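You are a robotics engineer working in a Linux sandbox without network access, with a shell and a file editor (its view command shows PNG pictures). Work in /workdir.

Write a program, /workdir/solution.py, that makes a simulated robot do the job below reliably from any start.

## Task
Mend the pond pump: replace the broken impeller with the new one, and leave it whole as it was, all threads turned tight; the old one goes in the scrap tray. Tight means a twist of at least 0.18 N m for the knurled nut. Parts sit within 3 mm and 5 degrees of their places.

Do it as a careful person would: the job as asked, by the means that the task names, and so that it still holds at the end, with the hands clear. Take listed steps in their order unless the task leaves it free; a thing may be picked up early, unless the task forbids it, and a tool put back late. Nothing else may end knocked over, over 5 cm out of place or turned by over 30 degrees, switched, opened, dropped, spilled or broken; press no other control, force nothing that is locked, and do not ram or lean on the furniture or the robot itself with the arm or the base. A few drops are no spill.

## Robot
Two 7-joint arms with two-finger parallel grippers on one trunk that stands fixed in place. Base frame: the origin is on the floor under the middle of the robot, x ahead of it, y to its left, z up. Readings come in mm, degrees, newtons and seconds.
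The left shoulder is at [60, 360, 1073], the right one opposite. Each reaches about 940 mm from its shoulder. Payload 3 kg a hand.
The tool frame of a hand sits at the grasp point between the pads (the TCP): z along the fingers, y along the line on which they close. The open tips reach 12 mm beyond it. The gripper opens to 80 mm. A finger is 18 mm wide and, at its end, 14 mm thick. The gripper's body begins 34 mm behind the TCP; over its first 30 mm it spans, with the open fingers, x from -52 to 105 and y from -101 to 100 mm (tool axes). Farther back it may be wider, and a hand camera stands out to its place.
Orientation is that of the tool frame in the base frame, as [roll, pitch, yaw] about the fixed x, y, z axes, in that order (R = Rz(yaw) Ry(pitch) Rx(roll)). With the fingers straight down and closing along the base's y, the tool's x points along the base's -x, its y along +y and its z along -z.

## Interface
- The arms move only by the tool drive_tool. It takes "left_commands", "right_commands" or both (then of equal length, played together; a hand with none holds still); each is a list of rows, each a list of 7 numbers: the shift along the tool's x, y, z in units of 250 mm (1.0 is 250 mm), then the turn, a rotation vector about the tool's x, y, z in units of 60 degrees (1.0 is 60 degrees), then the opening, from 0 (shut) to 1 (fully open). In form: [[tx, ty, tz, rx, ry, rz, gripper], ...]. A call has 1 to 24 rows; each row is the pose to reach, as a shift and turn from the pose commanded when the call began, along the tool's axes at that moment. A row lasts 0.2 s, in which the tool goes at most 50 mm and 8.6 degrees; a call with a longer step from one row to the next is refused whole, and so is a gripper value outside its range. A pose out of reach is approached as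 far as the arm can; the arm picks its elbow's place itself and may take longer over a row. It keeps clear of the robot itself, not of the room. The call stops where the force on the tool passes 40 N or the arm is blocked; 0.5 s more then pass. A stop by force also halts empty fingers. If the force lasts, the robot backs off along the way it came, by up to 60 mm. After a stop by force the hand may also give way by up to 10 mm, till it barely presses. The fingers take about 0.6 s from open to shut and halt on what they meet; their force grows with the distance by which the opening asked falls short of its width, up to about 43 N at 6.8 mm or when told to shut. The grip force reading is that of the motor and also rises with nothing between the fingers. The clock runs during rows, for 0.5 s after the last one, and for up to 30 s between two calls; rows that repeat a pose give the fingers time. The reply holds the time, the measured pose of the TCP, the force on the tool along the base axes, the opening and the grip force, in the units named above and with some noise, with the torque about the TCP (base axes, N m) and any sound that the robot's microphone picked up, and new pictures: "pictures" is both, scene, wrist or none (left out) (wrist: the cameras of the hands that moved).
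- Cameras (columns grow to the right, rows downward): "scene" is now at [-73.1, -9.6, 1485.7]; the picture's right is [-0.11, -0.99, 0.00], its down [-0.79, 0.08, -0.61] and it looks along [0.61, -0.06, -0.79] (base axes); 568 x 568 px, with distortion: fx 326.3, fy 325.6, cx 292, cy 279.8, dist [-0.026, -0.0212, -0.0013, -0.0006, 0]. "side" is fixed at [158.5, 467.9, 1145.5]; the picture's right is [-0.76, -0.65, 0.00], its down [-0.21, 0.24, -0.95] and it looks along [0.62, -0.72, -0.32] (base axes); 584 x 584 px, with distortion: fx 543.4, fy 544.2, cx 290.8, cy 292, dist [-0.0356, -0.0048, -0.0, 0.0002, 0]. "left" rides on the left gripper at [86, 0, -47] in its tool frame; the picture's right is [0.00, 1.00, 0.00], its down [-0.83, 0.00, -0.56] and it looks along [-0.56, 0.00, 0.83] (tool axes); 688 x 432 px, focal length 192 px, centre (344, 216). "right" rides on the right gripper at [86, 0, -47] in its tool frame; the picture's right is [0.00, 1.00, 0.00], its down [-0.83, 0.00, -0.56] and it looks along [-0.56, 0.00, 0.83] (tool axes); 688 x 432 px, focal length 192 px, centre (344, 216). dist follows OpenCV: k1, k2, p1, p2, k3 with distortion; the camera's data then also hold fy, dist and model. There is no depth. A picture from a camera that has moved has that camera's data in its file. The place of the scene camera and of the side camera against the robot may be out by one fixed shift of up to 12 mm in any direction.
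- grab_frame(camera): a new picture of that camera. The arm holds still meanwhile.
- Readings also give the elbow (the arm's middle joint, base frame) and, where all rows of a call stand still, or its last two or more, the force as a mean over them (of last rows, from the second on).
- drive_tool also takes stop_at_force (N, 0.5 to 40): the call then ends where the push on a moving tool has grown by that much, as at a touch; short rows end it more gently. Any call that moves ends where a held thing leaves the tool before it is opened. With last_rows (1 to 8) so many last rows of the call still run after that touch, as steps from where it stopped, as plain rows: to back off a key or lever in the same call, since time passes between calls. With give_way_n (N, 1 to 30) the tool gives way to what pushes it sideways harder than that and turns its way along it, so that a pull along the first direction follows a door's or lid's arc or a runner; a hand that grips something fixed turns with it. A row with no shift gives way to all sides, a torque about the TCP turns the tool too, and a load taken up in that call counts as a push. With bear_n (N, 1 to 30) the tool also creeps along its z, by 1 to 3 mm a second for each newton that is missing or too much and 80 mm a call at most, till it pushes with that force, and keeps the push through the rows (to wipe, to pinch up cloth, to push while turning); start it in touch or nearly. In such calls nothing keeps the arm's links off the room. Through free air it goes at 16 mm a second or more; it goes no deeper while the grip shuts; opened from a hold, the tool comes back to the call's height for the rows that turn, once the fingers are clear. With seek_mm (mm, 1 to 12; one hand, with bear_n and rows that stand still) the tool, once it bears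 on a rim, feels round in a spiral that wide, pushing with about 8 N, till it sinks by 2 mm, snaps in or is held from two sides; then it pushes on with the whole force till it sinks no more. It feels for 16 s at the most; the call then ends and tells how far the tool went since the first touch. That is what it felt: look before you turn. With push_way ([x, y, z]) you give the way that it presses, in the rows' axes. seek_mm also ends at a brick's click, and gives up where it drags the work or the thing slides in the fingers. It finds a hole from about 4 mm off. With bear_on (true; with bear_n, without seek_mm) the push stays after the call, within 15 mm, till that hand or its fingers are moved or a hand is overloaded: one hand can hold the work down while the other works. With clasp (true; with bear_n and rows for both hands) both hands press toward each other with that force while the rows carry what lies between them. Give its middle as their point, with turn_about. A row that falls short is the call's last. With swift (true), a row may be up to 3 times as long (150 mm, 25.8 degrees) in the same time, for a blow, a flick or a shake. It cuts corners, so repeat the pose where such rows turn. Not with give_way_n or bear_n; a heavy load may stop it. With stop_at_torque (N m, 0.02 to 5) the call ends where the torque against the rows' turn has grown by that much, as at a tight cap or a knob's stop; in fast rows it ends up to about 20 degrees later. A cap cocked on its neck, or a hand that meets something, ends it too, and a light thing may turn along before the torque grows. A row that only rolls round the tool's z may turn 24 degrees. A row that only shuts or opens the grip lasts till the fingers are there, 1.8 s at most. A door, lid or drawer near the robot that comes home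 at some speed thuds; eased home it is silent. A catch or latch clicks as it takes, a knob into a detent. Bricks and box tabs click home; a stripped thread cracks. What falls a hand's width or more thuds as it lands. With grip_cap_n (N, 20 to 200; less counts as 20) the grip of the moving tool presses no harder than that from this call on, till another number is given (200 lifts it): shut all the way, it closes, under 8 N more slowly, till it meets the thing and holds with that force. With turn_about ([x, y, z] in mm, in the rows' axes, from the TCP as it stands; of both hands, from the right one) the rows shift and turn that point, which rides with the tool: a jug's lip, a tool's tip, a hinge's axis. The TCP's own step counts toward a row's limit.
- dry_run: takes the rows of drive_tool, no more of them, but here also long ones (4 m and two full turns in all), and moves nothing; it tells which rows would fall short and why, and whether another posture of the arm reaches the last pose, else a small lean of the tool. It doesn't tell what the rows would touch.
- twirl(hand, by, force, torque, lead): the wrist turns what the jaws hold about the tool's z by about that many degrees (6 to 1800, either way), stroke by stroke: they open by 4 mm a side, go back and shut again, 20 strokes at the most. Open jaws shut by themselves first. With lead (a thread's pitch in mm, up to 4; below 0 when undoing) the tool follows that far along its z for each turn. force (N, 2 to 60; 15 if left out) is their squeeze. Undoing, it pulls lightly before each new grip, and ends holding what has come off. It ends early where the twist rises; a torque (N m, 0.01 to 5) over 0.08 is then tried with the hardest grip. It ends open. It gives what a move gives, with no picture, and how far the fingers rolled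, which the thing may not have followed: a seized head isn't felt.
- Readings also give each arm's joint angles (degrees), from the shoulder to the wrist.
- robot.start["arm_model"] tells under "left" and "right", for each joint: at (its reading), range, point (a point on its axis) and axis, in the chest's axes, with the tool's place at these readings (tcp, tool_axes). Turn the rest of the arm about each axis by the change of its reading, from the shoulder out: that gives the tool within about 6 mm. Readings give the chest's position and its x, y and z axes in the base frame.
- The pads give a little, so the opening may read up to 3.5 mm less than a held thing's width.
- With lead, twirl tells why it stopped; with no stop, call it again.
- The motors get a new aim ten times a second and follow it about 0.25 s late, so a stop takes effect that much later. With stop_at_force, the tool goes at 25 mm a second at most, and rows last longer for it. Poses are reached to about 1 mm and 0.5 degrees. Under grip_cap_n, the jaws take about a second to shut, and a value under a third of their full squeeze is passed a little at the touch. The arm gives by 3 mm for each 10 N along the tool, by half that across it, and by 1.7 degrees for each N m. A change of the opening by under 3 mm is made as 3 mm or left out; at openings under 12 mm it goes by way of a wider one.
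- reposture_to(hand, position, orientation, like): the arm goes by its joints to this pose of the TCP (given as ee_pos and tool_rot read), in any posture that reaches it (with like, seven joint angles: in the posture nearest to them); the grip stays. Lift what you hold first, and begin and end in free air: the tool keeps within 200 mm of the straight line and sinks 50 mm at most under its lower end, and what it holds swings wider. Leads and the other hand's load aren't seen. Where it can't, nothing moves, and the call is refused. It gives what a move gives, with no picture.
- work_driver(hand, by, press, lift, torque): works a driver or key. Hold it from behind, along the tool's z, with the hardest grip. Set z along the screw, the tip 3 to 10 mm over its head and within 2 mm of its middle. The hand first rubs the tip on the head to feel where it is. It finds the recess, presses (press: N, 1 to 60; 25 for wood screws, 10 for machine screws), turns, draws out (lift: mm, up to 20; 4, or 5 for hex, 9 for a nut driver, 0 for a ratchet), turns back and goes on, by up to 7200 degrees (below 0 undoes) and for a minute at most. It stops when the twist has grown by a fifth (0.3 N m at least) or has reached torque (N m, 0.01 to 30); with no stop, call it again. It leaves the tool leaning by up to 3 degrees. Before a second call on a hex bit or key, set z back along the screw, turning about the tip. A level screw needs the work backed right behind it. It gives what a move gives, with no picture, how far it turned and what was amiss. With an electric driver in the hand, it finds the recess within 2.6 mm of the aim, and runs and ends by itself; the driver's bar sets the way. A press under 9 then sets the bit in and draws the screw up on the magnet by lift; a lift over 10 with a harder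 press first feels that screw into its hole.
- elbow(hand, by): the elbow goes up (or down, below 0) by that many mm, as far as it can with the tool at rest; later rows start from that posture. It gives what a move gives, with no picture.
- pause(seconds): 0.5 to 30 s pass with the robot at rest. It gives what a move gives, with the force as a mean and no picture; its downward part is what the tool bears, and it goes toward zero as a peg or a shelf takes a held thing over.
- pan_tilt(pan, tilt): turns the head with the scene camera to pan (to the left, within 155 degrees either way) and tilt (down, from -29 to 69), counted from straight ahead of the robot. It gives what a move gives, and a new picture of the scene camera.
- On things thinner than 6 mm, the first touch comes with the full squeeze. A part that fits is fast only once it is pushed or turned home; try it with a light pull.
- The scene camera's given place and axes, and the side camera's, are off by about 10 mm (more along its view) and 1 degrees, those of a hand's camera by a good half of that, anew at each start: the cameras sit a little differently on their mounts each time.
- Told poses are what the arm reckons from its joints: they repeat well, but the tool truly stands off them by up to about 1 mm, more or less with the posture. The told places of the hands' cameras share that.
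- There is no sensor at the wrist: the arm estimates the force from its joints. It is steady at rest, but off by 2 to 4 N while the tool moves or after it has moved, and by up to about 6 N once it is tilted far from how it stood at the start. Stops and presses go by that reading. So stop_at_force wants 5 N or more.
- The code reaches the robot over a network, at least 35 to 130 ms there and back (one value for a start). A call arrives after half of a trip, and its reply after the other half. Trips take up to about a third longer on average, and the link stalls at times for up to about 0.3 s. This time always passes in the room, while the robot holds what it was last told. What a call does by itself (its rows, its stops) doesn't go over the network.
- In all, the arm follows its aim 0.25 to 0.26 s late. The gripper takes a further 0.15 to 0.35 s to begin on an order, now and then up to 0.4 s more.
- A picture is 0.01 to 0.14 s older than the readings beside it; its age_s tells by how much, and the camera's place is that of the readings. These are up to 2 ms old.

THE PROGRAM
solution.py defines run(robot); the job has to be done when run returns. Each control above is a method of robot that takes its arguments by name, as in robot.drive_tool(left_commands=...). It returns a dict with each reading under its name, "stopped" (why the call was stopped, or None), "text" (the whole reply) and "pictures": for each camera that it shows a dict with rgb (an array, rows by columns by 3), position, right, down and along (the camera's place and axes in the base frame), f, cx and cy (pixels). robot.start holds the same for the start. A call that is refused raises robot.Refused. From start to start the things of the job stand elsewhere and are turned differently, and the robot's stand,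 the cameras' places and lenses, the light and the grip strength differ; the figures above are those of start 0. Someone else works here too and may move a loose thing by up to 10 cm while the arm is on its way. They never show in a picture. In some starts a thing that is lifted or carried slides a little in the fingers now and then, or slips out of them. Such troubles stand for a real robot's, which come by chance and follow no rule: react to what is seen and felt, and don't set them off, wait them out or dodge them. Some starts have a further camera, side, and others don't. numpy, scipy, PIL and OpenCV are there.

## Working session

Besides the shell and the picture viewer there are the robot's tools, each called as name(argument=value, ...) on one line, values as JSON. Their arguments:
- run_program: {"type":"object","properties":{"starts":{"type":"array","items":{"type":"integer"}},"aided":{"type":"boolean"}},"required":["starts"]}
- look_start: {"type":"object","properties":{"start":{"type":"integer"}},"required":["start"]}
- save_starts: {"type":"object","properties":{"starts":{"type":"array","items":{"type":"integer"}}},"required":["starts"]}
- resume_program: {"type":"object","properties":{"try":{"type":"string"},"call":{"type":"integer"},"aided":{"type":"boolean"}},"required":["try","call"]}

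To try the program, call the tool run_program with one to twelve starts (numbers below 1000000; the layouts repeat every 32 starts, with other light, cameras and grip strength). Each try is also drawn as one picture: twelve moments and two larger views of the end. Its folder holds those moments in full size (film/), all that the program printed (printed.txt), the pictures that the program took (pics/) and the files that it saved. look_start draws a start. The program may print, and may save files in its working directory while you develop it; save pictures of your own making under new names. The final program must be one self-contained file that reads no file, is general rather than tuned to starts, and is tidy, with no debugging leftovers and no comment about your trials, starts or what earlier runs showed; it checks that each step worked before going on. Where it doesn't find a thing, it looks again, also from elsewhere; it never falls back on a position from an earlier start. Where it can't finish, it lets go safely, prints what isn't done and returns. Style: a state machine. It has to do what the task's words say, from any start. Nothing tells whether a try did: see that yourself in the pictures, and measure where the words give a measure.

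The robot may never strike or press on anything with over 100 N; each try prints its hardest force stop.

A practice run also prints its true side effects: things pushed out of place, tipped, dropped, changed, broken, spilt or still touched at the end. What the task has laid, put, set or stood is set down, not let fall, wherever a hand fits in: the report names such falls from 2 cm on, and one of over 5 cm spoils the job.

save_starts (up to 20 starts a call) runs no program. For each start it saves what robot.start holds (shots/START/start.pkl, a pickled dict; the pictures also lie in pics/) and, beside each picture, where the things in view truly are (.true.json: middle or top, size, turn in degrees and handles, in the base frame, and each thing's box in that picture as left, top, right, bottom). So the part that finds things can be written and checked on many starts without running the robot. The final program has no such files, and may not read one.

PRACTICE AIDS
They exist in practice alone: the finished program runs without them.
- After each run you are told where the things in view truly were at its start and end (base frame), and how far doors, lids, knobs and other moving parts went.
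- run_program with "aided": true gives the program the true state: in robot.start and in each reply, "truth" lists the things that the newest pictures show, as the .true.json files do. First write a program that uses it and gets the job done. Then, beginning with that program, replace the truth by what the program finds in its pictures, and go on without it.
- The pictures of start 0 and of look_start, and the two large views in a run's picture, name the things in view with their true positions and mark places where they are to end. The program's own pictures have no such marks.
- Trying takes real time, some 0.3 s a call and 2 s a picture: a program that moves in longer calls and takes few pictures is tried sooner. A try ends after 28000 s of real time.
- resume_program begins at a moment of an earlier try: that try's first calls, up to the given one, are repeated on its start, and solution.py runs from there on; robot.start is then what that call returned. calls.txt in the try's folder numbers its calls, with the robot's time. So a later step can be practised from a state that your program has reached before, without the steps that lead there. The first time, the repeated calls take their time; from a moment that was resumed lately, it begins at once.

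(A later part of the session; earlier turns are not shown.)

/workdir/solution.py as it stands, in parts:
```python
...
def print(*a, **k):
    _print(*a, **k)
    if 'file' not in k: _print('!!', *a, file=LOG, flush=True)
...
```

```bash
cd /workdir && ls && ls src && cat keep.sh lg.sh rep.sh ff.sh && wc -l src/*.py
```

```text
cal1.py
crop2.py
crops.py
ct.py
data
dbg.py
dbg2.py
dbg3.py
dev.py
e1.py
e10.py
e2.py
e3.py
e4.py
e5.py
e6.py
e7.py
e8.py
e9.py
ed.py
fake.py
ff.sh
final_v6.py
hc.py
hs.py
ht.py
keep.sh
lg.sh
lib0.py
lib1.py
mkres.py
mont.py
nd.py
nv.py
pics
plantest.py
reach.py
rep.sh
runs
shots
sl.py
solution.py
src
src_v1
src_v2
src_v3
src_v4
src_v5
src_v6
src_v7
st.py
start0
summ.py
t1.py
t2.py
t3.py
t4.py
t5.py
t6.py
t7.py
vcal.py
vcal2.py
vev.py
vis.py
vt.py
wall.py
zoom.py
a_motion.py
b_vision.py
c_job.py
d_dev.py
e_inject.py
#!/bin/bash
# move the newest run's pickles to data/
n=$(ls runs | tail -1 | cut -d_ -f1)
for d in runs/${n}_*; do b=$(basename $d); mkdir -p data/$b; mv $d/*.pkl data/$b/ 2>/dev/null; cp $d/log.txt data/$b/ 2>/dev/null; rm -rf $d/pics; done; echo $n; date
#!/bin/bash
# lg.sh dir pattern before after max
grep -m${5:-1} -B${3:-5} -A${4:-2} -- "$2" data/$1/log.txt | sed 's/  */ /g; s/stops so far: [0-9]*, the hardest at [0-9]* N//; s/ in row [0-9]* ([a-z]* hand)//; s/: the force on the tool changed.*/ touch/; s/\[ /[/g; s/ \]/]/g; s/\. / /g; s/\._play//g; s/\._lift//g' | cut -c1-${W:-230}
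#!/bin/bash
for d in data/$1_*; do echo "== $d $(grep -c . $d/log.txt)"; grep -h '^!!\|INJECT drop\|leant on\|REFUSED\|Traceback\|Error' $d/log.txt | sed 's/  */ /g; s/^\([0-9]* [0-9]*s [lr] [a-z_.]*\).*\(leant on.*\)/\1 \2/' | grep -v "${2:-slipped out}" | uniq -c | cut -c5-170; grep -h 'stops so far' $d/log.txt | sed 's/^\([0-9]* [0-9]*s [lr] [a-z_.]*\).*stops so far: \([0-9]*\), the hardest at \([0-9]*\) N.*/\1 STOP \2 \3/' | awk '{k=$(NF-1); if(k!=p)print; p=k}'; done
#!/bin/bash
a=$1; b=$2; m=$(( (a+b)/2 ))
OMP_NUM_THREADS=1 python3 fake.py "range($a,$m)" ${3:-0.2} > /tmp/f1.txt 2>&1 &
sleep 1; OMP_NUM_THREADS=1 python3 fake.py "range($m,$b)" ${3:-0.2} > /tmp/f2.txt 2>&1; wait
cat /tmp/f1.txt /tmp/f2.txt | awk '/^[0-9]+ OK/{h=$0; n++; next} /^[0-9]+ FAIL/{h=""} {if(h!=""){print h; h=""} print} END{print n" OK"}'
  263 src/a_motion.py
  453 src/b_vision.py
  987 src/c_job.py
   79 src/d_dev.py
   31 src/e_inject.py
 1813 total
```

```bash
cd /workdir && diff -u src_v7/c_job.py src/c_job.py; diff -u src_v7/b_vision.py src/b_vision.py; diff -u src_v7/a_motion.py src/a_motion.py
```

```text
--- src_v7/c_job.py	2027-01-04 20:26:04.374305607 +0000
+++ src/c_job.py	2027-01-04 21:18:49.438604414 +0000
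@@ -163,7 +163,10 @@
             grips, opening = self.grips(part, part.stance, leans, rough), shape.span if rough else shape.opening
             swing = norm(grips[:, 3:] - arm.aim[3:])
             costs = self.effort(arm, grips, opening, self.things(part)) + 0.03 * swing + loyalty * (swing > 5)
-            costs += rough * (100 + shape.trouble(tilt))
+            if rough:
+                costs += 100 + shape.trouble(tilt)
+            elif opening < 2 * (shape.radius - shape.aside):   # the fingers cannot come past its body
+                costs[axis_of(grips) @ axis_of(part.stance) < -0.25] = np.inf
             for k in np.argsort(costs):
                 if costs[k] < best.cost:
                     move = Move(costs[k], arm, grips[k], opening, rough)
@@ -527,6 +530,8 @@
         arm.go(drawn_back(move.grip, 32), step=8, wait=1)
         if arm.creep(move.grip) and norm(arm.pose - move.grip) > 3:
             self.bad_poses.append(move.grip)
+            if part.where == 'table':
+                part.where = 'lost'
             raise Setback(f'the hand met something beside the {part.name}')
         return move
 
```

```bash
cd /workdir && ./keep.sh; ls data/037*; W=200 ./lg.sh 037_start3028 "did not get through" 8 3; cat src/[a-d]_*.py > solution.py; time ./ff.sh 0 32 0; awk 'length>120{print FILENAME": "FNR}' src/[a-c]_*.py
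```

```text
037
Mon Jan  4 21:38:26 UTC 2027
log.txt
s0008_new_in.pkl
table.pkl
v001.pkl
v002.pkl
v003.pkl
v004.pkl
v005.pkl
v006.pkl
v007.pkl
v008.pkl
v009.pkl
v010.pkl
v011.pkl
v012.pkl
v013.pkl
v014.pkl
v015.pkl
v016.pkl
v017.pkl
v018.pkl
1 719s l tidy_up.locate.scan.look_round.look.travel [822.5 387.4 909.9 -177.1 -0.] F [0.1 3.5 2.6] T -0.12 g 79.8
 pic 1 pump housing [720, 77, 783] y-157 t0; new impeller [864, 313, 766] y109 t117; pump cover [666, 291, 756] y-157 t0; knurled nut [587, 195, 748] y-164 t0; knurled nut [786, 190, 751] y111 t49; kn
!! Trying to seat the new impeller: the left hand did not get through.
2 720s l free_hand.jaws [822.7 387.5 909.9 -177.1 -0.] F [0.2 3.3 2.4] T -0.13 g 79.8
3 722s l free_hand [823.4 387.2 944.6 -177 0.] F [1.2 3.3 1.] T -0.07 g 79.8
4 724s l tidy_up.locate.scan.look_round.look.travel [799.2 268.3 909.8 -56.9 0.] F [-1.6 2.2 0.9] T 0.0 g 79.8
21 OK 479 calls 68 pics 976s cpu 11
      hand hits board @new_in.install.set_aside.pick.reach_round
      hand hits board @new_in.install.set_aside.pick.reach_round.creep
      hand hits board @new_in.install.set_aside.pick.shut_on.jaws
32 OK
real	2m9.790s
user	3m56.946s
sys	0m2.137s
```

```bash
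cd /workdir && cat src/a_motion.py
```

```text
"""Mend the pond pump: open it, swap the impeller, and close it tight again.

Lengths are in mm, angles in degrees, forces in N, all in the robot's base frame.
"""
from dataclasses import dataclass, replace
from enum import Enum
from functools import partial
from itertools import product

import cv2
import numpy as np
from scipy import ndimage
from scipy.spatial.transform import Rotation

TABLE = 740.0            # height of the table top
DECK = TABLE + 70.0      # top face of the pump housing
CHAMBER = TABLE + 55.0   # floor of the impeller's chamber in it
CLUTTER = TABLE + 32.0   # top of what else lies on the table
STUD_CIRCLE = 51.0
STUD_TOP = TABLE + 87.0
THREAD = 6.1             # turns of a nut on its stud, of 1 mm each
FINGER_TIP = 12.0        # beyond the TCP
SOFT_GRIP, HARD_GRIP = 20, 200
ALL_ROUND = (-165, -45, 75)   # turns of the hand for looking at a thing from three sides
UP = np.array([0.0, 0.0, 1.0])


class Setback(Exception):
    """A step did not work; it is worth another try."""


# ---------------------------------------------------------------- geometry

def norm(v):
    return np.linalg.norm(v, axis=-1)


def cos_sin(angle):
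    return np.cos(np.radians(angle)), np.sin(np.radians(angle))


def heading(angle):
    return np.stack(cos_sin(angle), -1)


def bearing(v):
    return np.degrees(np.arctan2(v[..., 1], v[..., 0]))


def wrap(angle, period=360.0):
    return (angle + period / 2) % period - period / 2


def joined(vectors, *numbers):
    """Vectors with numbers added at their ends; both may be arrays of such."""
    columns = np.moveaxis(np.asarray(vectors, float), -1, 0)
    return np.stack(np.broadcast_arrays(*columns, *numbers), -1)


def axis_of(stance):
    """A stance is x, y, z, a bearing, and the tilt of an upright axis toward that bearing.

    For a part, the point is the middle of its underside. For a hand it is the TCP, the
    axis runs up along the fingers, and the bearing, its yaw, points away from its camera.
    """
    cos, sin = cos_sin(stance[..., 4])
    return joined(heading(stance[..., 3]) * sin[..., None], cos)


def tool_axes(pose):
    return Rotation.from_euler('ZY', pose[..., 3:5] + (0, 180), degrees=True)


def raised(pose, by):
    return pose + (0, 0, by, 0, 0)


def drawn_back(pose, by):
    return pose + by * joined(axis_of(pose), 0, 0)


def tip_depth(lean):
    cos, sin = cos_sin(lean)
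    return FINGER_TIP * cos + 9 * abs(sin)


def line(start, goal, step=40.0):
    """The rows from one pose to another, within the drive's limits."""
    way = goal - start
    only_spins = norm(way[:2]) < 1e-6 and abs(way[2]) < 1 and start[4] == goal[4] == 0
    rows = np.ceil(max(norm(way[:3]) / step, norm(way[3:]) / (24 if only_spins else 8)) - 1e-6)
    return list(np.linspace(start, goal, int(rows) + 1)[1:])


# ---------------------------------------------------------------- moving

class Arm:
    """Drives one arm by poses in the base frame."""

    REACH = 698.0   # from shoulder to wrist, nearly stretched

    def __init__(self, robot, side):
        self.robot, self.side, self.reply = robot, side, robot.start
        self.sign = 1 if side == 'left' else -1
        self.shoulder = np.array([60.0, 360.0 * self.sign, 1073.0])
        self.ready, self.resting = self.ahead(570, 20, TABLE + 250), self.ahead(320, 3, TABLE + 320)
        self.opening = 80.0
        self.mount = None        # the hand camera's offset from its told place
        self.aim = np.zeros(5)   # the pose last commanded
        self.take_stock()

    def reading(self, name):
        return np.array(self.reply[f'{self.side}_{name}'], float)

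    @property
    def axes(self):
        return Rotation.from_euler('xyz', self.reading('tool_rot'), degrees=True)

    @property
    def pose(self):
        place = self.reading('ee_pos')
        yaw, lean, _ = (self.axes * tool_axes(np.zeros(5))).as_euler('ZYX', degrees=True)
        return joined(place, self.unwound(place[:2], yaw), lean)

    @property
    def gap(self):
        return float(self.reading('finger_gap'))

    @property
    def push(self):
        return self.reading('contact_force')[2]

    @property
    def twist(self):
        return self.reading('wrist_torque')[2]

    @property
    def contorted(self):
        return abs(self.reading('joint angles')[[0, 2, 4]]).max() > 105

    def heard(self, sound):
        return any(text.startswith('heard') and sound in text for text in self.reply['text'].splitlines())

    def ahead(self, distance, inward, z, lean=0.0):
        """A pose in the plane of the arm, which is turned inward by some angle."""
        yaw = -inward * self.sign
        return joined(self.shoulder[:2] + distance * heading(yaw), z, yaw, lean)

    def outward(self, xy):
        return bearing(xy - self.shoulder[:2])

    def yaw_range(self, xy):
        middle = self.outward(xy) - 45 * self.sign
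        return middle - 144, middle + 144

    def unwound(self, xy, yaw):
        """The same yaw, as near to the middle of the wrist's range as full turns bring it."""
        middle = np.mean(self.yaw_range(xy))
        return middle + wrap(yaw - middle)

    def slack(self, pose):
        """How much farther the arm could stretch at a pose."""
        axis = axis_of(pose)
        way = pose[..., :3] + 207 * axis - self.shoulder
        return self.REACH - np.hypot((way * axis).sum(-1), norm(np.cross(way, axis)) - 88)

    def reaches(self, pose):
        """Whether the arm is long enough for a pose, and its wrist bends back far enough."""
        way = pose[..., :2] - self.shoulder[:2]
        lean_back = -pose[..., 4] * cos_sin(pose[..., 3] - bearing(way))[0]
        return (self.slack(pose) >= 0) & (lean_back <= 0.08 * norm(way) - 12)

    def drawn_in(self, pose, slack=-5.0):
        """A pose, shifted toward the shoulder if that is needed to leave the arm some slack."""
        for _ in range(3):
            lack = np.minimum(self.slack(pose) - slack, 0)
            pose = pose + lack[..., None] * joined(heading(self.outward(pose[..., :2])), 0, 0, 0)
        return pose

    def nearest_to(self, xy, z):
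        """The place next to xy that the upright hand gets to, well clear of the other arm."""
        xy = np.array([max(xy[0], 450), self.sign * max(self.sign * xy[1], -300)])
        return self.drawn_in(joined(xy, z, 0, 0), 0)[:2]

    def call(self, control, **arguments):
        self.reply = getattr(self.robot, control)(**arguments)
        return self.reply['stopped'] or ('out of reach' if 'out of reach' in self.reply['text'] else None)

    def take_stock(self):
        """Go on from the measured pose, as the robot does after a stop."""
        self.aim, self.aim_axes = self.pose, self.axes

    def play(self, path, picture=False, **options):
        """Go through poses, one a row. Returns why the arm stopped early, if it did."""
        if (self.aim_axes.inv() * tool_axes(self.aim)).magnitude() > 1e-4:
            path = [self.aim] + path
        while path:
            back, rows = self.aim_axes.inv(), []
            for pose in path[:24]:
                spin = self.aim[3] - pose[3]
                if pose[4] == self.aim[4] == 0:
                    turn = spin * UP
                elif abs(spin) < 150:
                    turn = (back * tool_axes(pose)).as_rotvec(degrees=True)
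                else:
                    break
                shift = back.apply(pose[:3] - self.aim[:3])
                rows.append(np.r_[shift / 250, turn / 60, self.opening / 80].tolist())
            goal, path = path[len(rows) - 1], path[len(rows):]
            if picture and not path:
                options['pictures'] = 'wrist'
            stopped = self.call('drive_tool', **{f'{self.side}_commands': rows}, **options)
            if not stopped:
                self.aim, self.aim_axes = goal.copy(), tool_axes(goal)
                continue
            if "row's line" in self.reply['text'] and np.allclose(np.delete(goal - self.aim, 2), 0):
                self.aim = raised(self.aim, self.pose[2] - self.aim[2])
            else:
                self.take_stock()
            return stopped
        return None

    def go(self, goal, step=40.0, wait=0, **options):
        """Go straight to a pose, by at most `step` a row, and stay there for `wait` rows."""
        return self.play(line(self.aim, goal, step) + [goal] * wait, **options)

    def rise(self, by, **options):
        return self.go(raised(self.aim, by), **options)

    def creep(self, goal):
        """Go slowly to a pose, stopping at a touch that a second try feels too."""
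        return self.go(goal, step=5, stop_at_force=10) and self.go(goal, step=5, stop_at_force=10)

    def jaws(self, opening, squeeze=HARD_GRIP):
        self.opening = opening
        self.play([self.aim], grip_cap_n=squeeze)

    def feel_down(self, z, slack):
        """Sink gently to a touch, expected within `slack` of z. Returns how far over z it came."""
        for _ in range(3):
            before = self.pose[2]
            stopped = self.rise(z - slack - 4 - self.aim[2], step=2, stop_at_force=7)
            if not stopped or self.pose[2] < z + slack or self.pose[2] > before - 0.7 or 'left the' in stopped:
                break
        return self.pose[2] - z

    def reckon(self):
        """In free air and at rest: draw the reckoned aim toward the measured pose."""
        error = self.pose - self.aim
        self.aim = self.aim + error * (1, 1, 1, 1, 0) * (1.0 if norm(error) > 2.5 else 0.3)
        self.aim_axes = tool_axes(self.aim)

    def unwind(self, pose):
        """Go to a pose high in the air by the joints, into the plain posture with the elbow on top."""
        like = [float(-self.sign * self.outward(pose[:2])), 10.0, 0.0, 110.0, 0.0, 55.0, 0.0]
        try:
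            stopped = self.call('reposture_to', hand=self.side, position=pose[:3].tolist(), like=like,
                                orientation=tool_axes(pose).as_euler('xyz', degrees=True).tolist())
            self.take_stock()
        except self.robot.Refused:
            stopped = self.go(pose)
        if stopped:
            raise Setback(f'the {self.side} arm is blocked')
```

```bash
cd /workdir && cat src/[a-c]_*.py > solution.py && cp solution.py final_v8.py && rm -rf src_v8 && cp -r src src_v8 && python3 -c "import ast,sys; ast.parse(open('solution.py').read()); print('ok')" && python3 -m pyflakes solution.py; wc solution.py; df -h . | tail -1
```

```text
ok
 1703  9841 82552 solution.py
/dev/vda        252G  8.1G   74G  10% /
python3.13: No module named pyflakes
```

run_program(starts=[4000,4001,4002,4003,4004,4005,4006,4007,4008,4009,4010,4011])

```text
start 4000: the program ran to its end; ended at 1312 s after 549 calls; force stops 0; side effects: none; picture: runs/038_start4000/film.png
truly, at the start (base frame, mm): pump housing middle [685.0, -97.0, 783.0], turned -123.0 degrees; new impeller middle [670.0, 197.0, 774.0], turned -33.0 degrees; pump cover middle [676.0, -84.0, 826.0], turned -123.0 degrees; knurled nut middle [648.0, -126.0, 824.0], turned -123.0 degrees; knurled nut middle [653.0, -38.0, 824.0], turned -123.0 degrees; strainer cage middle [676.0, -83.0, 840.0], turned -123.0 degrees; scrap tray top [746.0, -339.0, 744.0], turned -97.0 degrees; parts board middle [810.0, 187.0, 753.0], turned -97.0 degrees; scrap tray middle [746.0, -339.0, 755.0], turned -97.0 degrees
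truly, at the end (base frame, mm): pump housing middle [684.0, -98.0, 783.0], turned -123.0 degrees; new impeller middle [676.0, -84.0, 796.0], turned -33.0 degrees; pump cover middle [676.0, -84.0, 826.0], turned -123.0 degrees; knurled nut middle [648.0, -126.0, 824.0], turned -79.0 degrees; knurled nut middle [653.0, -38.0, 824.0], turned 35.0 degrees; strainer cage middle [676.0, -84.0, 840.0], turned -128.0 degrees; broken impeller middle [749.0, -342.0, 778.0], turned -123.0 degrees; scrap tray top [746.0, -339.0, 744.0], turned -97.0 degrees
Trying to undo the nuts: the knurled nut slipped out of the fingers.
Trying to turn the nuts tight: the knurled nut slipped out of the fingers.
The pump is mended.

start 4001: the program ran to its end; ended at 951 s after 468 calls; force stops 0; side effects: none; picture: runs/038_start4001/film.png
truly, at the start (base frame, mm): pump housing middle [662.0, 134.0, 783.0], turned -85.0 degrees; new impeller middle [717.0, 352.0, 774.0], turned -152.0 degrees; pump cover middle [647.0, 140.0, 826.0], turned -85.0 degrees; knurled nut middle [651.0, 89.0, 824.0], turned -85.0 degrees; knurled nut middle [601.0, 162.0, 824.0], turned -85.0 degrees; strainer cage middle [647.0, 140.0, 840.0], turned -85.0 degrees; scrap tray top [798.0, -65.0, 744.0], turned -87.0 degrees; scrap tray middle [798.0, -65.0, 755.0], turned -87.0 degrees
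truly, at the end (base frame, mm): pump housing middle [661.0, 135.0, 783.0], turned -86.0 degrees; new impeller middle [646.0, 141.0, 796.0], turned -152.0 degrees; pump cover middle [646.0, 141.0, 826.0], turned -86.0 degrees; knurled nut middle [599.0, 163.0, 824.0], turned 176.0 degrees; strainer cage middle [645.0, 141.0, 840.0], turned -86.0 degrees; broken impeller middle [801.0, -66.0, 778.0], turned -85.0 degrees; scrap tray top [798.0, -65.0, 744.0], turned -87.0 degrees
The pump is mended.

start 4002: the program ran to its end; ended at 1034 s after 511 calls; force stops 0; side effects: none; picture: runs/038_start4002/film.png
truly, at the start (base frame, mm): pump housing middle [818.0, 125.0, 783.0], turned -138.0 degrees; new impeller middle [657.0, 280.0, 774.0], turned -136.0 degrees; pump cover middle [814.0, 141.0, 826.0], turned -138.0 degrees; knurled nut middle [803.0, 191.0, 824.0], turned -138.0 degrees; strainer cage middle [814.0, 141.0, 840.0], turned -138.0 degrees; scrap tray top [822.0, -138.0, 744.0], turned -86.0 degrees; parts board middle [713.0, 302.0, 753.0], turned -95.0 degrees
truly, at the end (base frame, mm): pump housing middle [817.0, 125.0, 783.0], turned -138.0 degrees; new impeller middle [812.0, 141.0, 796.0], turned -135.0 degrees; pump cover middle [813.0, 141.0, 826.0], turned -138.0 degrees; knurled nut middle [775.0, 107.0, 824.0], turned 86.0 degrees; knurled nut middle [861.0, 125.0, 824.0], turned 149.0 degrees; knurled nut middle [802.0, 191.0, 824.0], turned 105.0 degrees; strainer cage middle [812.0, 141.0, 840.0], turned -138.0 degrees; broken impeller middle [826.0, -140.0, 778.0], turned -139.0 degrees; scrap tray top [822.0, -138.0, 744.0], turned -86.0 degrees
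The pump is mended.

start 4003: the program ran to its end; ended at 1361 s after 590 calls; force stops 0; side effects: none; picture: runs/038_start4003/film.png
truly, at the start (base frame, mm): pump housing middle [772.0, -51.0, 783.0], turned -60.0 degrees; new impeller middle [845.0, 107.0, 774.0], turned -157.0 degrees; pump cover middle [756.0, -52.0, 826.0], turned -60.0 degrees; knurled nut middle [781.0, -8.0, 824.0], turned -60.0 degrees; knurled nut middle [705.0, -52.0, 824.0], turned -60.0 degrees; strainer cage middle [756.0, -52.0, 840.0], turned -60.0 degrees; scrap tray top [807.0, -290.0, 744.0], turned -100.0 degrees
truly, at the end (base frame, mm): pump housing middle [770.0, -50.0, 783.0], turned -61.0 degrees; new impeller middle [754.0, -51.0, 796.0], turned -155.0 degrees; pump cover middle [754.0, -51.0, 826.0], turned -61.0 degrees; knurled nut middle [780.0, -7.0, 824.0], turned -146.0 degrees; knurled nut middle [703.0, -50.0, 824.0], turned 115.0 degrees; strainer cage middle [754.0, -51.0, 840.0], turned -61.0 degrees; broken impeller middle [822.0, -295.0, 765.0], turned -36.0 degrees; scrap tray top [825.0, -295.0, 744.0], turned -97.0 degrees
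Trying to put the broken impeller in the tray: the broken impeller slipped out of the fingers.
Trying to put the broken impeller in the tray: the hand met something beside the broken impeller.
Trying to put the broken impeller in the tray: the hand met something beside the broken impeller.
Trying to put the broken impeller in the tray: the hand met something beside the broken impeller.
Trying to put the broken impeller in the tray: the hand met something beside the broken impeller.
Trying to put the broken impeller in the tray: the hand met something beside the broken impeller.
The pump is mended.

start 4004: the program ran to its end; ended at 1001 s after 480 calls; force stops 0; side effects: none; picture: runs/038_start4004/film.png
truly, at the start (base frame, mm): pump housing middle [777.0, 193.0, 783.0], turned -104.0 degrees; new impeller middle [659.0, 481.0, 774.0], turned 48.0 degrees; pump cover middle [764.0, 204.0, 826.0], turned -104.0 degrees; knurled nut middle [752.0, 154.0, 824.0], turned -104.0 degrees; knurled nut middle [728.0, 239.0, 824.0], turned -104.0 degrees; strainer cage middle [764.0, 204.0, 840.0], turned -104.0 degrees; scrap tray top [852.0, -64.0, 744.0], turned -83.0 degrees; parts board middle [783.0, 461.0, 753.0], turned -83.0 degrees
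truly, at the end (base frame, mm): pump housing middle [776.0, 195.0, 783.0], turned -104.0 degrees; new impeller middle [763.0, 205.0, 796.0], turned 47.0 degrees; pump cover middle [763.0, 205.0, 826.0], turned -105.0 degrees; knurled nut middle [751.0, 156.0, 824.0], turned 135.0 degrees; knurled nut middle [727.0, 241.0, 824.0], turned -154.0 degrees; strainer cage middle [763.0, 205.0, 840.0], turned -105.0 degrees; broken impeller middle [856.0, -66.0, 778.0], turned -104.0 degrees; scrap tray top [852.0, -64.0, 744.0], turned -83.0 degrees
The pump is mended.

start 4005: the program ran to its end; ended at 970 s after 474 calls; force stops 0; side effects: none; picture: runs/038_start4005/film.png
truly, at the start (base frame, mm): pump housing middle [709.0, 351.0, 783.0], turned -139.0 degrees; new impeller middle [709.0, 635.0, 774.0], turned 97.0 degrees; pump cover middle [704.0, 367.0, 826.0], turned -139.0 degrees; knurled nut middle [666.0, 333.0, 824.0], turned -139.0 degrees; knurled nut middle [695.0, 417.0, 824.0], turned -139.0 degrees; strainer cage middle [704.0, 367.0, 840.0], turned -139.0 degrees; scrap tray top [804.0, 74.0, 744.0], turned -76.0 degrees; scrap tray middle [804.0, 74.0, 755.0], turned -76.0 degrees
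truly, at the end (base frame, mm): pump housing middle [709.0, 352.0, 783.0], turned -139.0 degrees; new impeller middle [704.0, 368.0, 796.0], turned 97.0 degrees; pump cover middle [705.0, 367.0, 826.0], turned -139.0 degrees; knurled nut middle [666.0, 334.0, 824.0], turned 97.0 degrees; knurled nut middle [753.0, 352.0, 824.0], turned 175.0 degrees; knurled nut middle [694.0, 418.0, 824.0], turned 115.0 degrees; strainer cage middle [704.0, 368.0, 840.0], turned -139.0 degrees; broken impeller middle [809.0, 71.0, 778.0], turned -138.0 degrees; scrap tray top [804.0, 74.0, 744.0], turned -76.0 degrees
The pump is mended.

start 4006: the program ran to its end; ended at 955 s after 485 calls; force stops 0; side effects: none; picture: runs/038_start4006/film.png
truly, at the start (base frame, mm): pump housing middle [756.0, -44.0, 783.0], turned -92.0 degrees; new impeller middle [580.0, 115.0, 774.0], turned -51.0 degrees; pump cover middle [742.0, -36.0, 826.0], turned -92.0 degrees; knurled nut middle [698.0, -9.0, 824.0], turned -92.0 degrees; strainer cage middle [742.0, -36.0, 840.0], turned -92.0 degrees; scrap tray top [725.0, -369.0, 744.0], turned -100.0 degrees; scrap tray middle [725.0, -369.0, 755.0], turned -100.0 degrees; parts board middle [814.0, 154.0, 753.0], turned -100.0 degrees
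truly, at the end (base frame, mm): pump housing middle [755.0, -44.0, 783.0], turned -92.0 degrees; new impeller middle [740.0, -36.0, 796.0], turned -51.0 degrees; pump cover middle [740.0, -37.0, 826.0], turned -91.0 degrees; knurled nut middle [697.0, -10.0, 824.0], turned -168.0 degrees; strainer cage middle [740.0, -37.0, 840.0], turned -92.0 degrees; broken impeller middle [728.0, -370.0, 778.0], turned -93.0 degrees; scrap tray top [725.0, -369.0, 744.0], turned -100.0 degrees
The pump is mended.

start 4007: the program ran to its end; ended at 1087 s after 512 calls; force stops 0; side effects: none; picture: runs/038_start4007/film.png
truly, at the start (base frame, mm): pump housing middle [774.0, -35.0, 783.0], turned -65.0 degrees; new impeller middle [759.0, 314.0, 774.0], turned 90.0 degrees; pump cover middle [757.0, -34.0, 826.0], turned -65.0 degrees; knurled nut middle [787.0, 7.0, 824.0], turned -65.0 degrees; knurled nut middle [707.0, -30.0, 824.0], turned -65.0 degrees; strainer cage middle [757.0, -34.0, 840.0], turned -65.0 degrees; scrap tray top [798.0, -246.0, 744.0], turned -94.0 degrees
truly, at the end (base frame, mm): pump housing middle [774.0, -35.0, 783.0], turned -66.0 degrees; new impeller middle [757.0, -35.0, 796.0], turned 89.0 degrees; pump cover middle [758.0, -35.0, 826.0], turned -66.0 degrees; knurled nut middle [788.0, 6.0, 824.0], turned 122.0 degrees; knurled nut middle [707.0, -29.0, 824.0], turned -129.0 degrees; strainer cage middle [757.0, -35.0, 840.0], turned -66.0 degrees; broken impeller middle [802.0, -246.0, 778.0], turned -65.0 degrees; scrap tray top [798.0, -246.0, 744.0], turned -94.0 degrees
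The pump is mended.

start 4008: the program ran to its end; ended at 1155 s after 539 calls; force stops 0; side effects: none; picture: runs/038_start4008/film.png
truly, at the start (base frame, mm): pump housing middle [753.0, -70.0, 783.0], turned -59.0 degrees; new impeller middle [694.0, 320.0, 774.0], turned -47.0 degrees; pump cover middle [737.0, -72.0, 826.0], turned -59.0 degrees; knurled nut middle [686.0, -73.0, 824.0], turned -59.0 degrees; strainer cage middle [737.0, -72.0, 840.0], turned -59.0 degrees; scrap tray top [802.0, -303.0, 744.0], turned -96.0 degrees; parts board middle [733.0, 239.0, 753.0], turned -105.0 degrees; scrap tray middle [802.0, -303.0, 755.0], turned -96.0 degrees
truly, at the end (base frame, mm): pump housing middle [751.0, -71.0, 783.0], turned -58.0 degrees; new impeller middle [735.0, -73.0, 796.0], turned -46.0 degrees; pump cover middle [736.0, -73.0, 826.0], turned -58.0 degrees; knurled nut middle [684.0, -75.0, 824.0], turned 120.0 degrees; strainer cage middle [735.0, -73.0, 840.0], turned -59.0 degrees; broken impeller middle [806.0, -305.0, 778.0], turned -59.0 degrees; scrap tray top [802.0, -303.0, 744.0], turned -96.0 degrees
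Trying to turn the nuts tight: the knurled nut is not where it was.
The pump is mended.

start 4009: the program ran to its end; ended at 1139 s after 528 calls; force stops 0; side effects: none; picture: runs/038_start4009/film.png
truly, at the start (base frame, mm): pump housing middle [782.0, 120.0, 783.0], turned -98.0 degrees; new impeller middle [882.0, 368.0, 774.0], turned -44.0 degrees; pump cover middle [768.0, 129.0, 826.0], turned -98.0 degrees; knurled nut middle [761.0, 79.0, 824.0], turned -98.0 degrees; knurled nut middle [728.0, 160.0, 824.0], turned -98.0 degrees; strainer cage middle [768.0, 129.0, 840.0], turned -98.0 degrees; scrap tray top [818.0, -118.0, 744.0], turned -89.0 degrees; scrap tray middle [818.0, -118.0, 755.0], turned -89.0 degrees
truly, at the end (base frame, mm): pump housing middle [780.0, 121.0, 783.0], turned -97.0 degrees; new impeller middle [767.0, 130.0, 796.0], turned -42.0 degrees; pump cover middle [767.0, 130.0, 826.0], turned -97.0 degrees; knurled nut middle [726.0, 160.0, 824.0], turned -170.0 degrees; strainer cage middle [767.0, 130.0, 840.0], turned -97.0 degrees; broken impeller middle [822.0, -122.0, 765.0], turned 136.0 degrees; scrap tray top [818.0, -118.0, 744.0], turned -89.0 degrees
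Trying to put the broken impeller in the tray: the broken impeller is not where it was.
The pump is mended.

start 4010: the program ran to its end; ended at 994 s after 489 calls; force stops 0; side effects: none; picture: runs/038_start4010/film.png
truly, at the start (base frame, mm): pump housing middle [697.0, 31.0, 783.0], turned -98.0 degrees; new impeller middle [735.0, 272.0, 774.0], turned -94.0 degrees; pump cover middle [684.0, 40.0, 826.0], turned -98.0 degrees; knurled nut middle [731.0, 59.0, 824.0], turned -98.0 degrees; knurled nut middle [644.0, 72.0, 824.0], turned -98.0 degrees; strainer cage middle [684.0, 40.0, 840.0], turned -98.0 degrees; scrap tray top [759.0, -237.0, 744.0], turned -90.0 degrees; parts board middle [704.0, 209.0, 753.0], turned -89.0 degrees; scrap tray middle [759.0, -237.0, 755.0], turned -90.0 degrees
truly, at the end (base frame, mm): pump housing middle [697.0, 31.0, 783.0], turned -99.0 degrees; new impeller middle [683.0, 41.0, 796.0], turned -95.0 degrees; pump cover middle [684.0, 40.0, 826.0], turned -99.0 degrees; knurled nut middle [731.0, 59.0, 824.0], turned 136.0 degrees; knurled nut middle [643.0, 73.0, 824.0], turned -143.0 degrees; strainer cage middle [683.0, 41.0, 840.0], turned -99.0 degrees; broken impeller middle [759.0, -225.0, 778.0], turned -96.0 degrees; scrap tray top [759.0, -237.0, 744.0], turned -90.0 degrees
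Trying to put the broken impeller in the tray: the broken impeller slipped out of the fingers.
The pump is mended.

start 4011: the program ran to its end; ended at 1084 s after 507 calls; force stops 0; side effects: none; picture: runs/038_start4011/film.png
truly, at the start (base frame, mm): pump housing middle [741.0, 152.0, 783.0], turned -97.0 degrees; new impeller middle [643.0, 499.0, 774.0], turned 49.0 degrees; pump cover middle [727.0, 161.0, 826.0], turned -97.0 degrees; knurled nut middle [686.0, 192.0, 824.0], turned -97.0 degrees; strainer cage middle [727.0, 161.0, 840.0], turned -97.0 degrees; scrap tray top [778.0, -61.0, 744.0], turned -87.0 degrees; scrap tray middle [778.0, -61.0, 755.0], turned -87.0 degrees; parts board middle [751.0, 468.0, 753.0], turned -87.0 degrees
truly, at the end (base frame, mm): pump housing middle [739.0, 154.0, 783.0], turned -98.0 degrees; new impeller middle [725.0, 162.0, 796.0], turned 49.0 degrees; pump cover middle [726.0, 162.0, 826.0], turned -98.0 degrees; knurled nut middle [719.0, 112.0, 824.0], turned 159.0 degrees; knurled nut middle [773.0, 182.0, 824.0], turned 25.0 degrees; knurled nut middle [685.0, 193.0, 824.0], turned 159.0 degrees; strainer cage middle [725.0, 162.0, 840.0], turned -97.0 degrees; broken impeller middle [783.0, -61.0, 778.0], turned -97.0 degrees; scrap tray top [778.0, -61.0, 744.0], turned -87.0 degrees
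Trying to turn the nuts tight: the knurled nut is not where it was.
The pump is mended.
```

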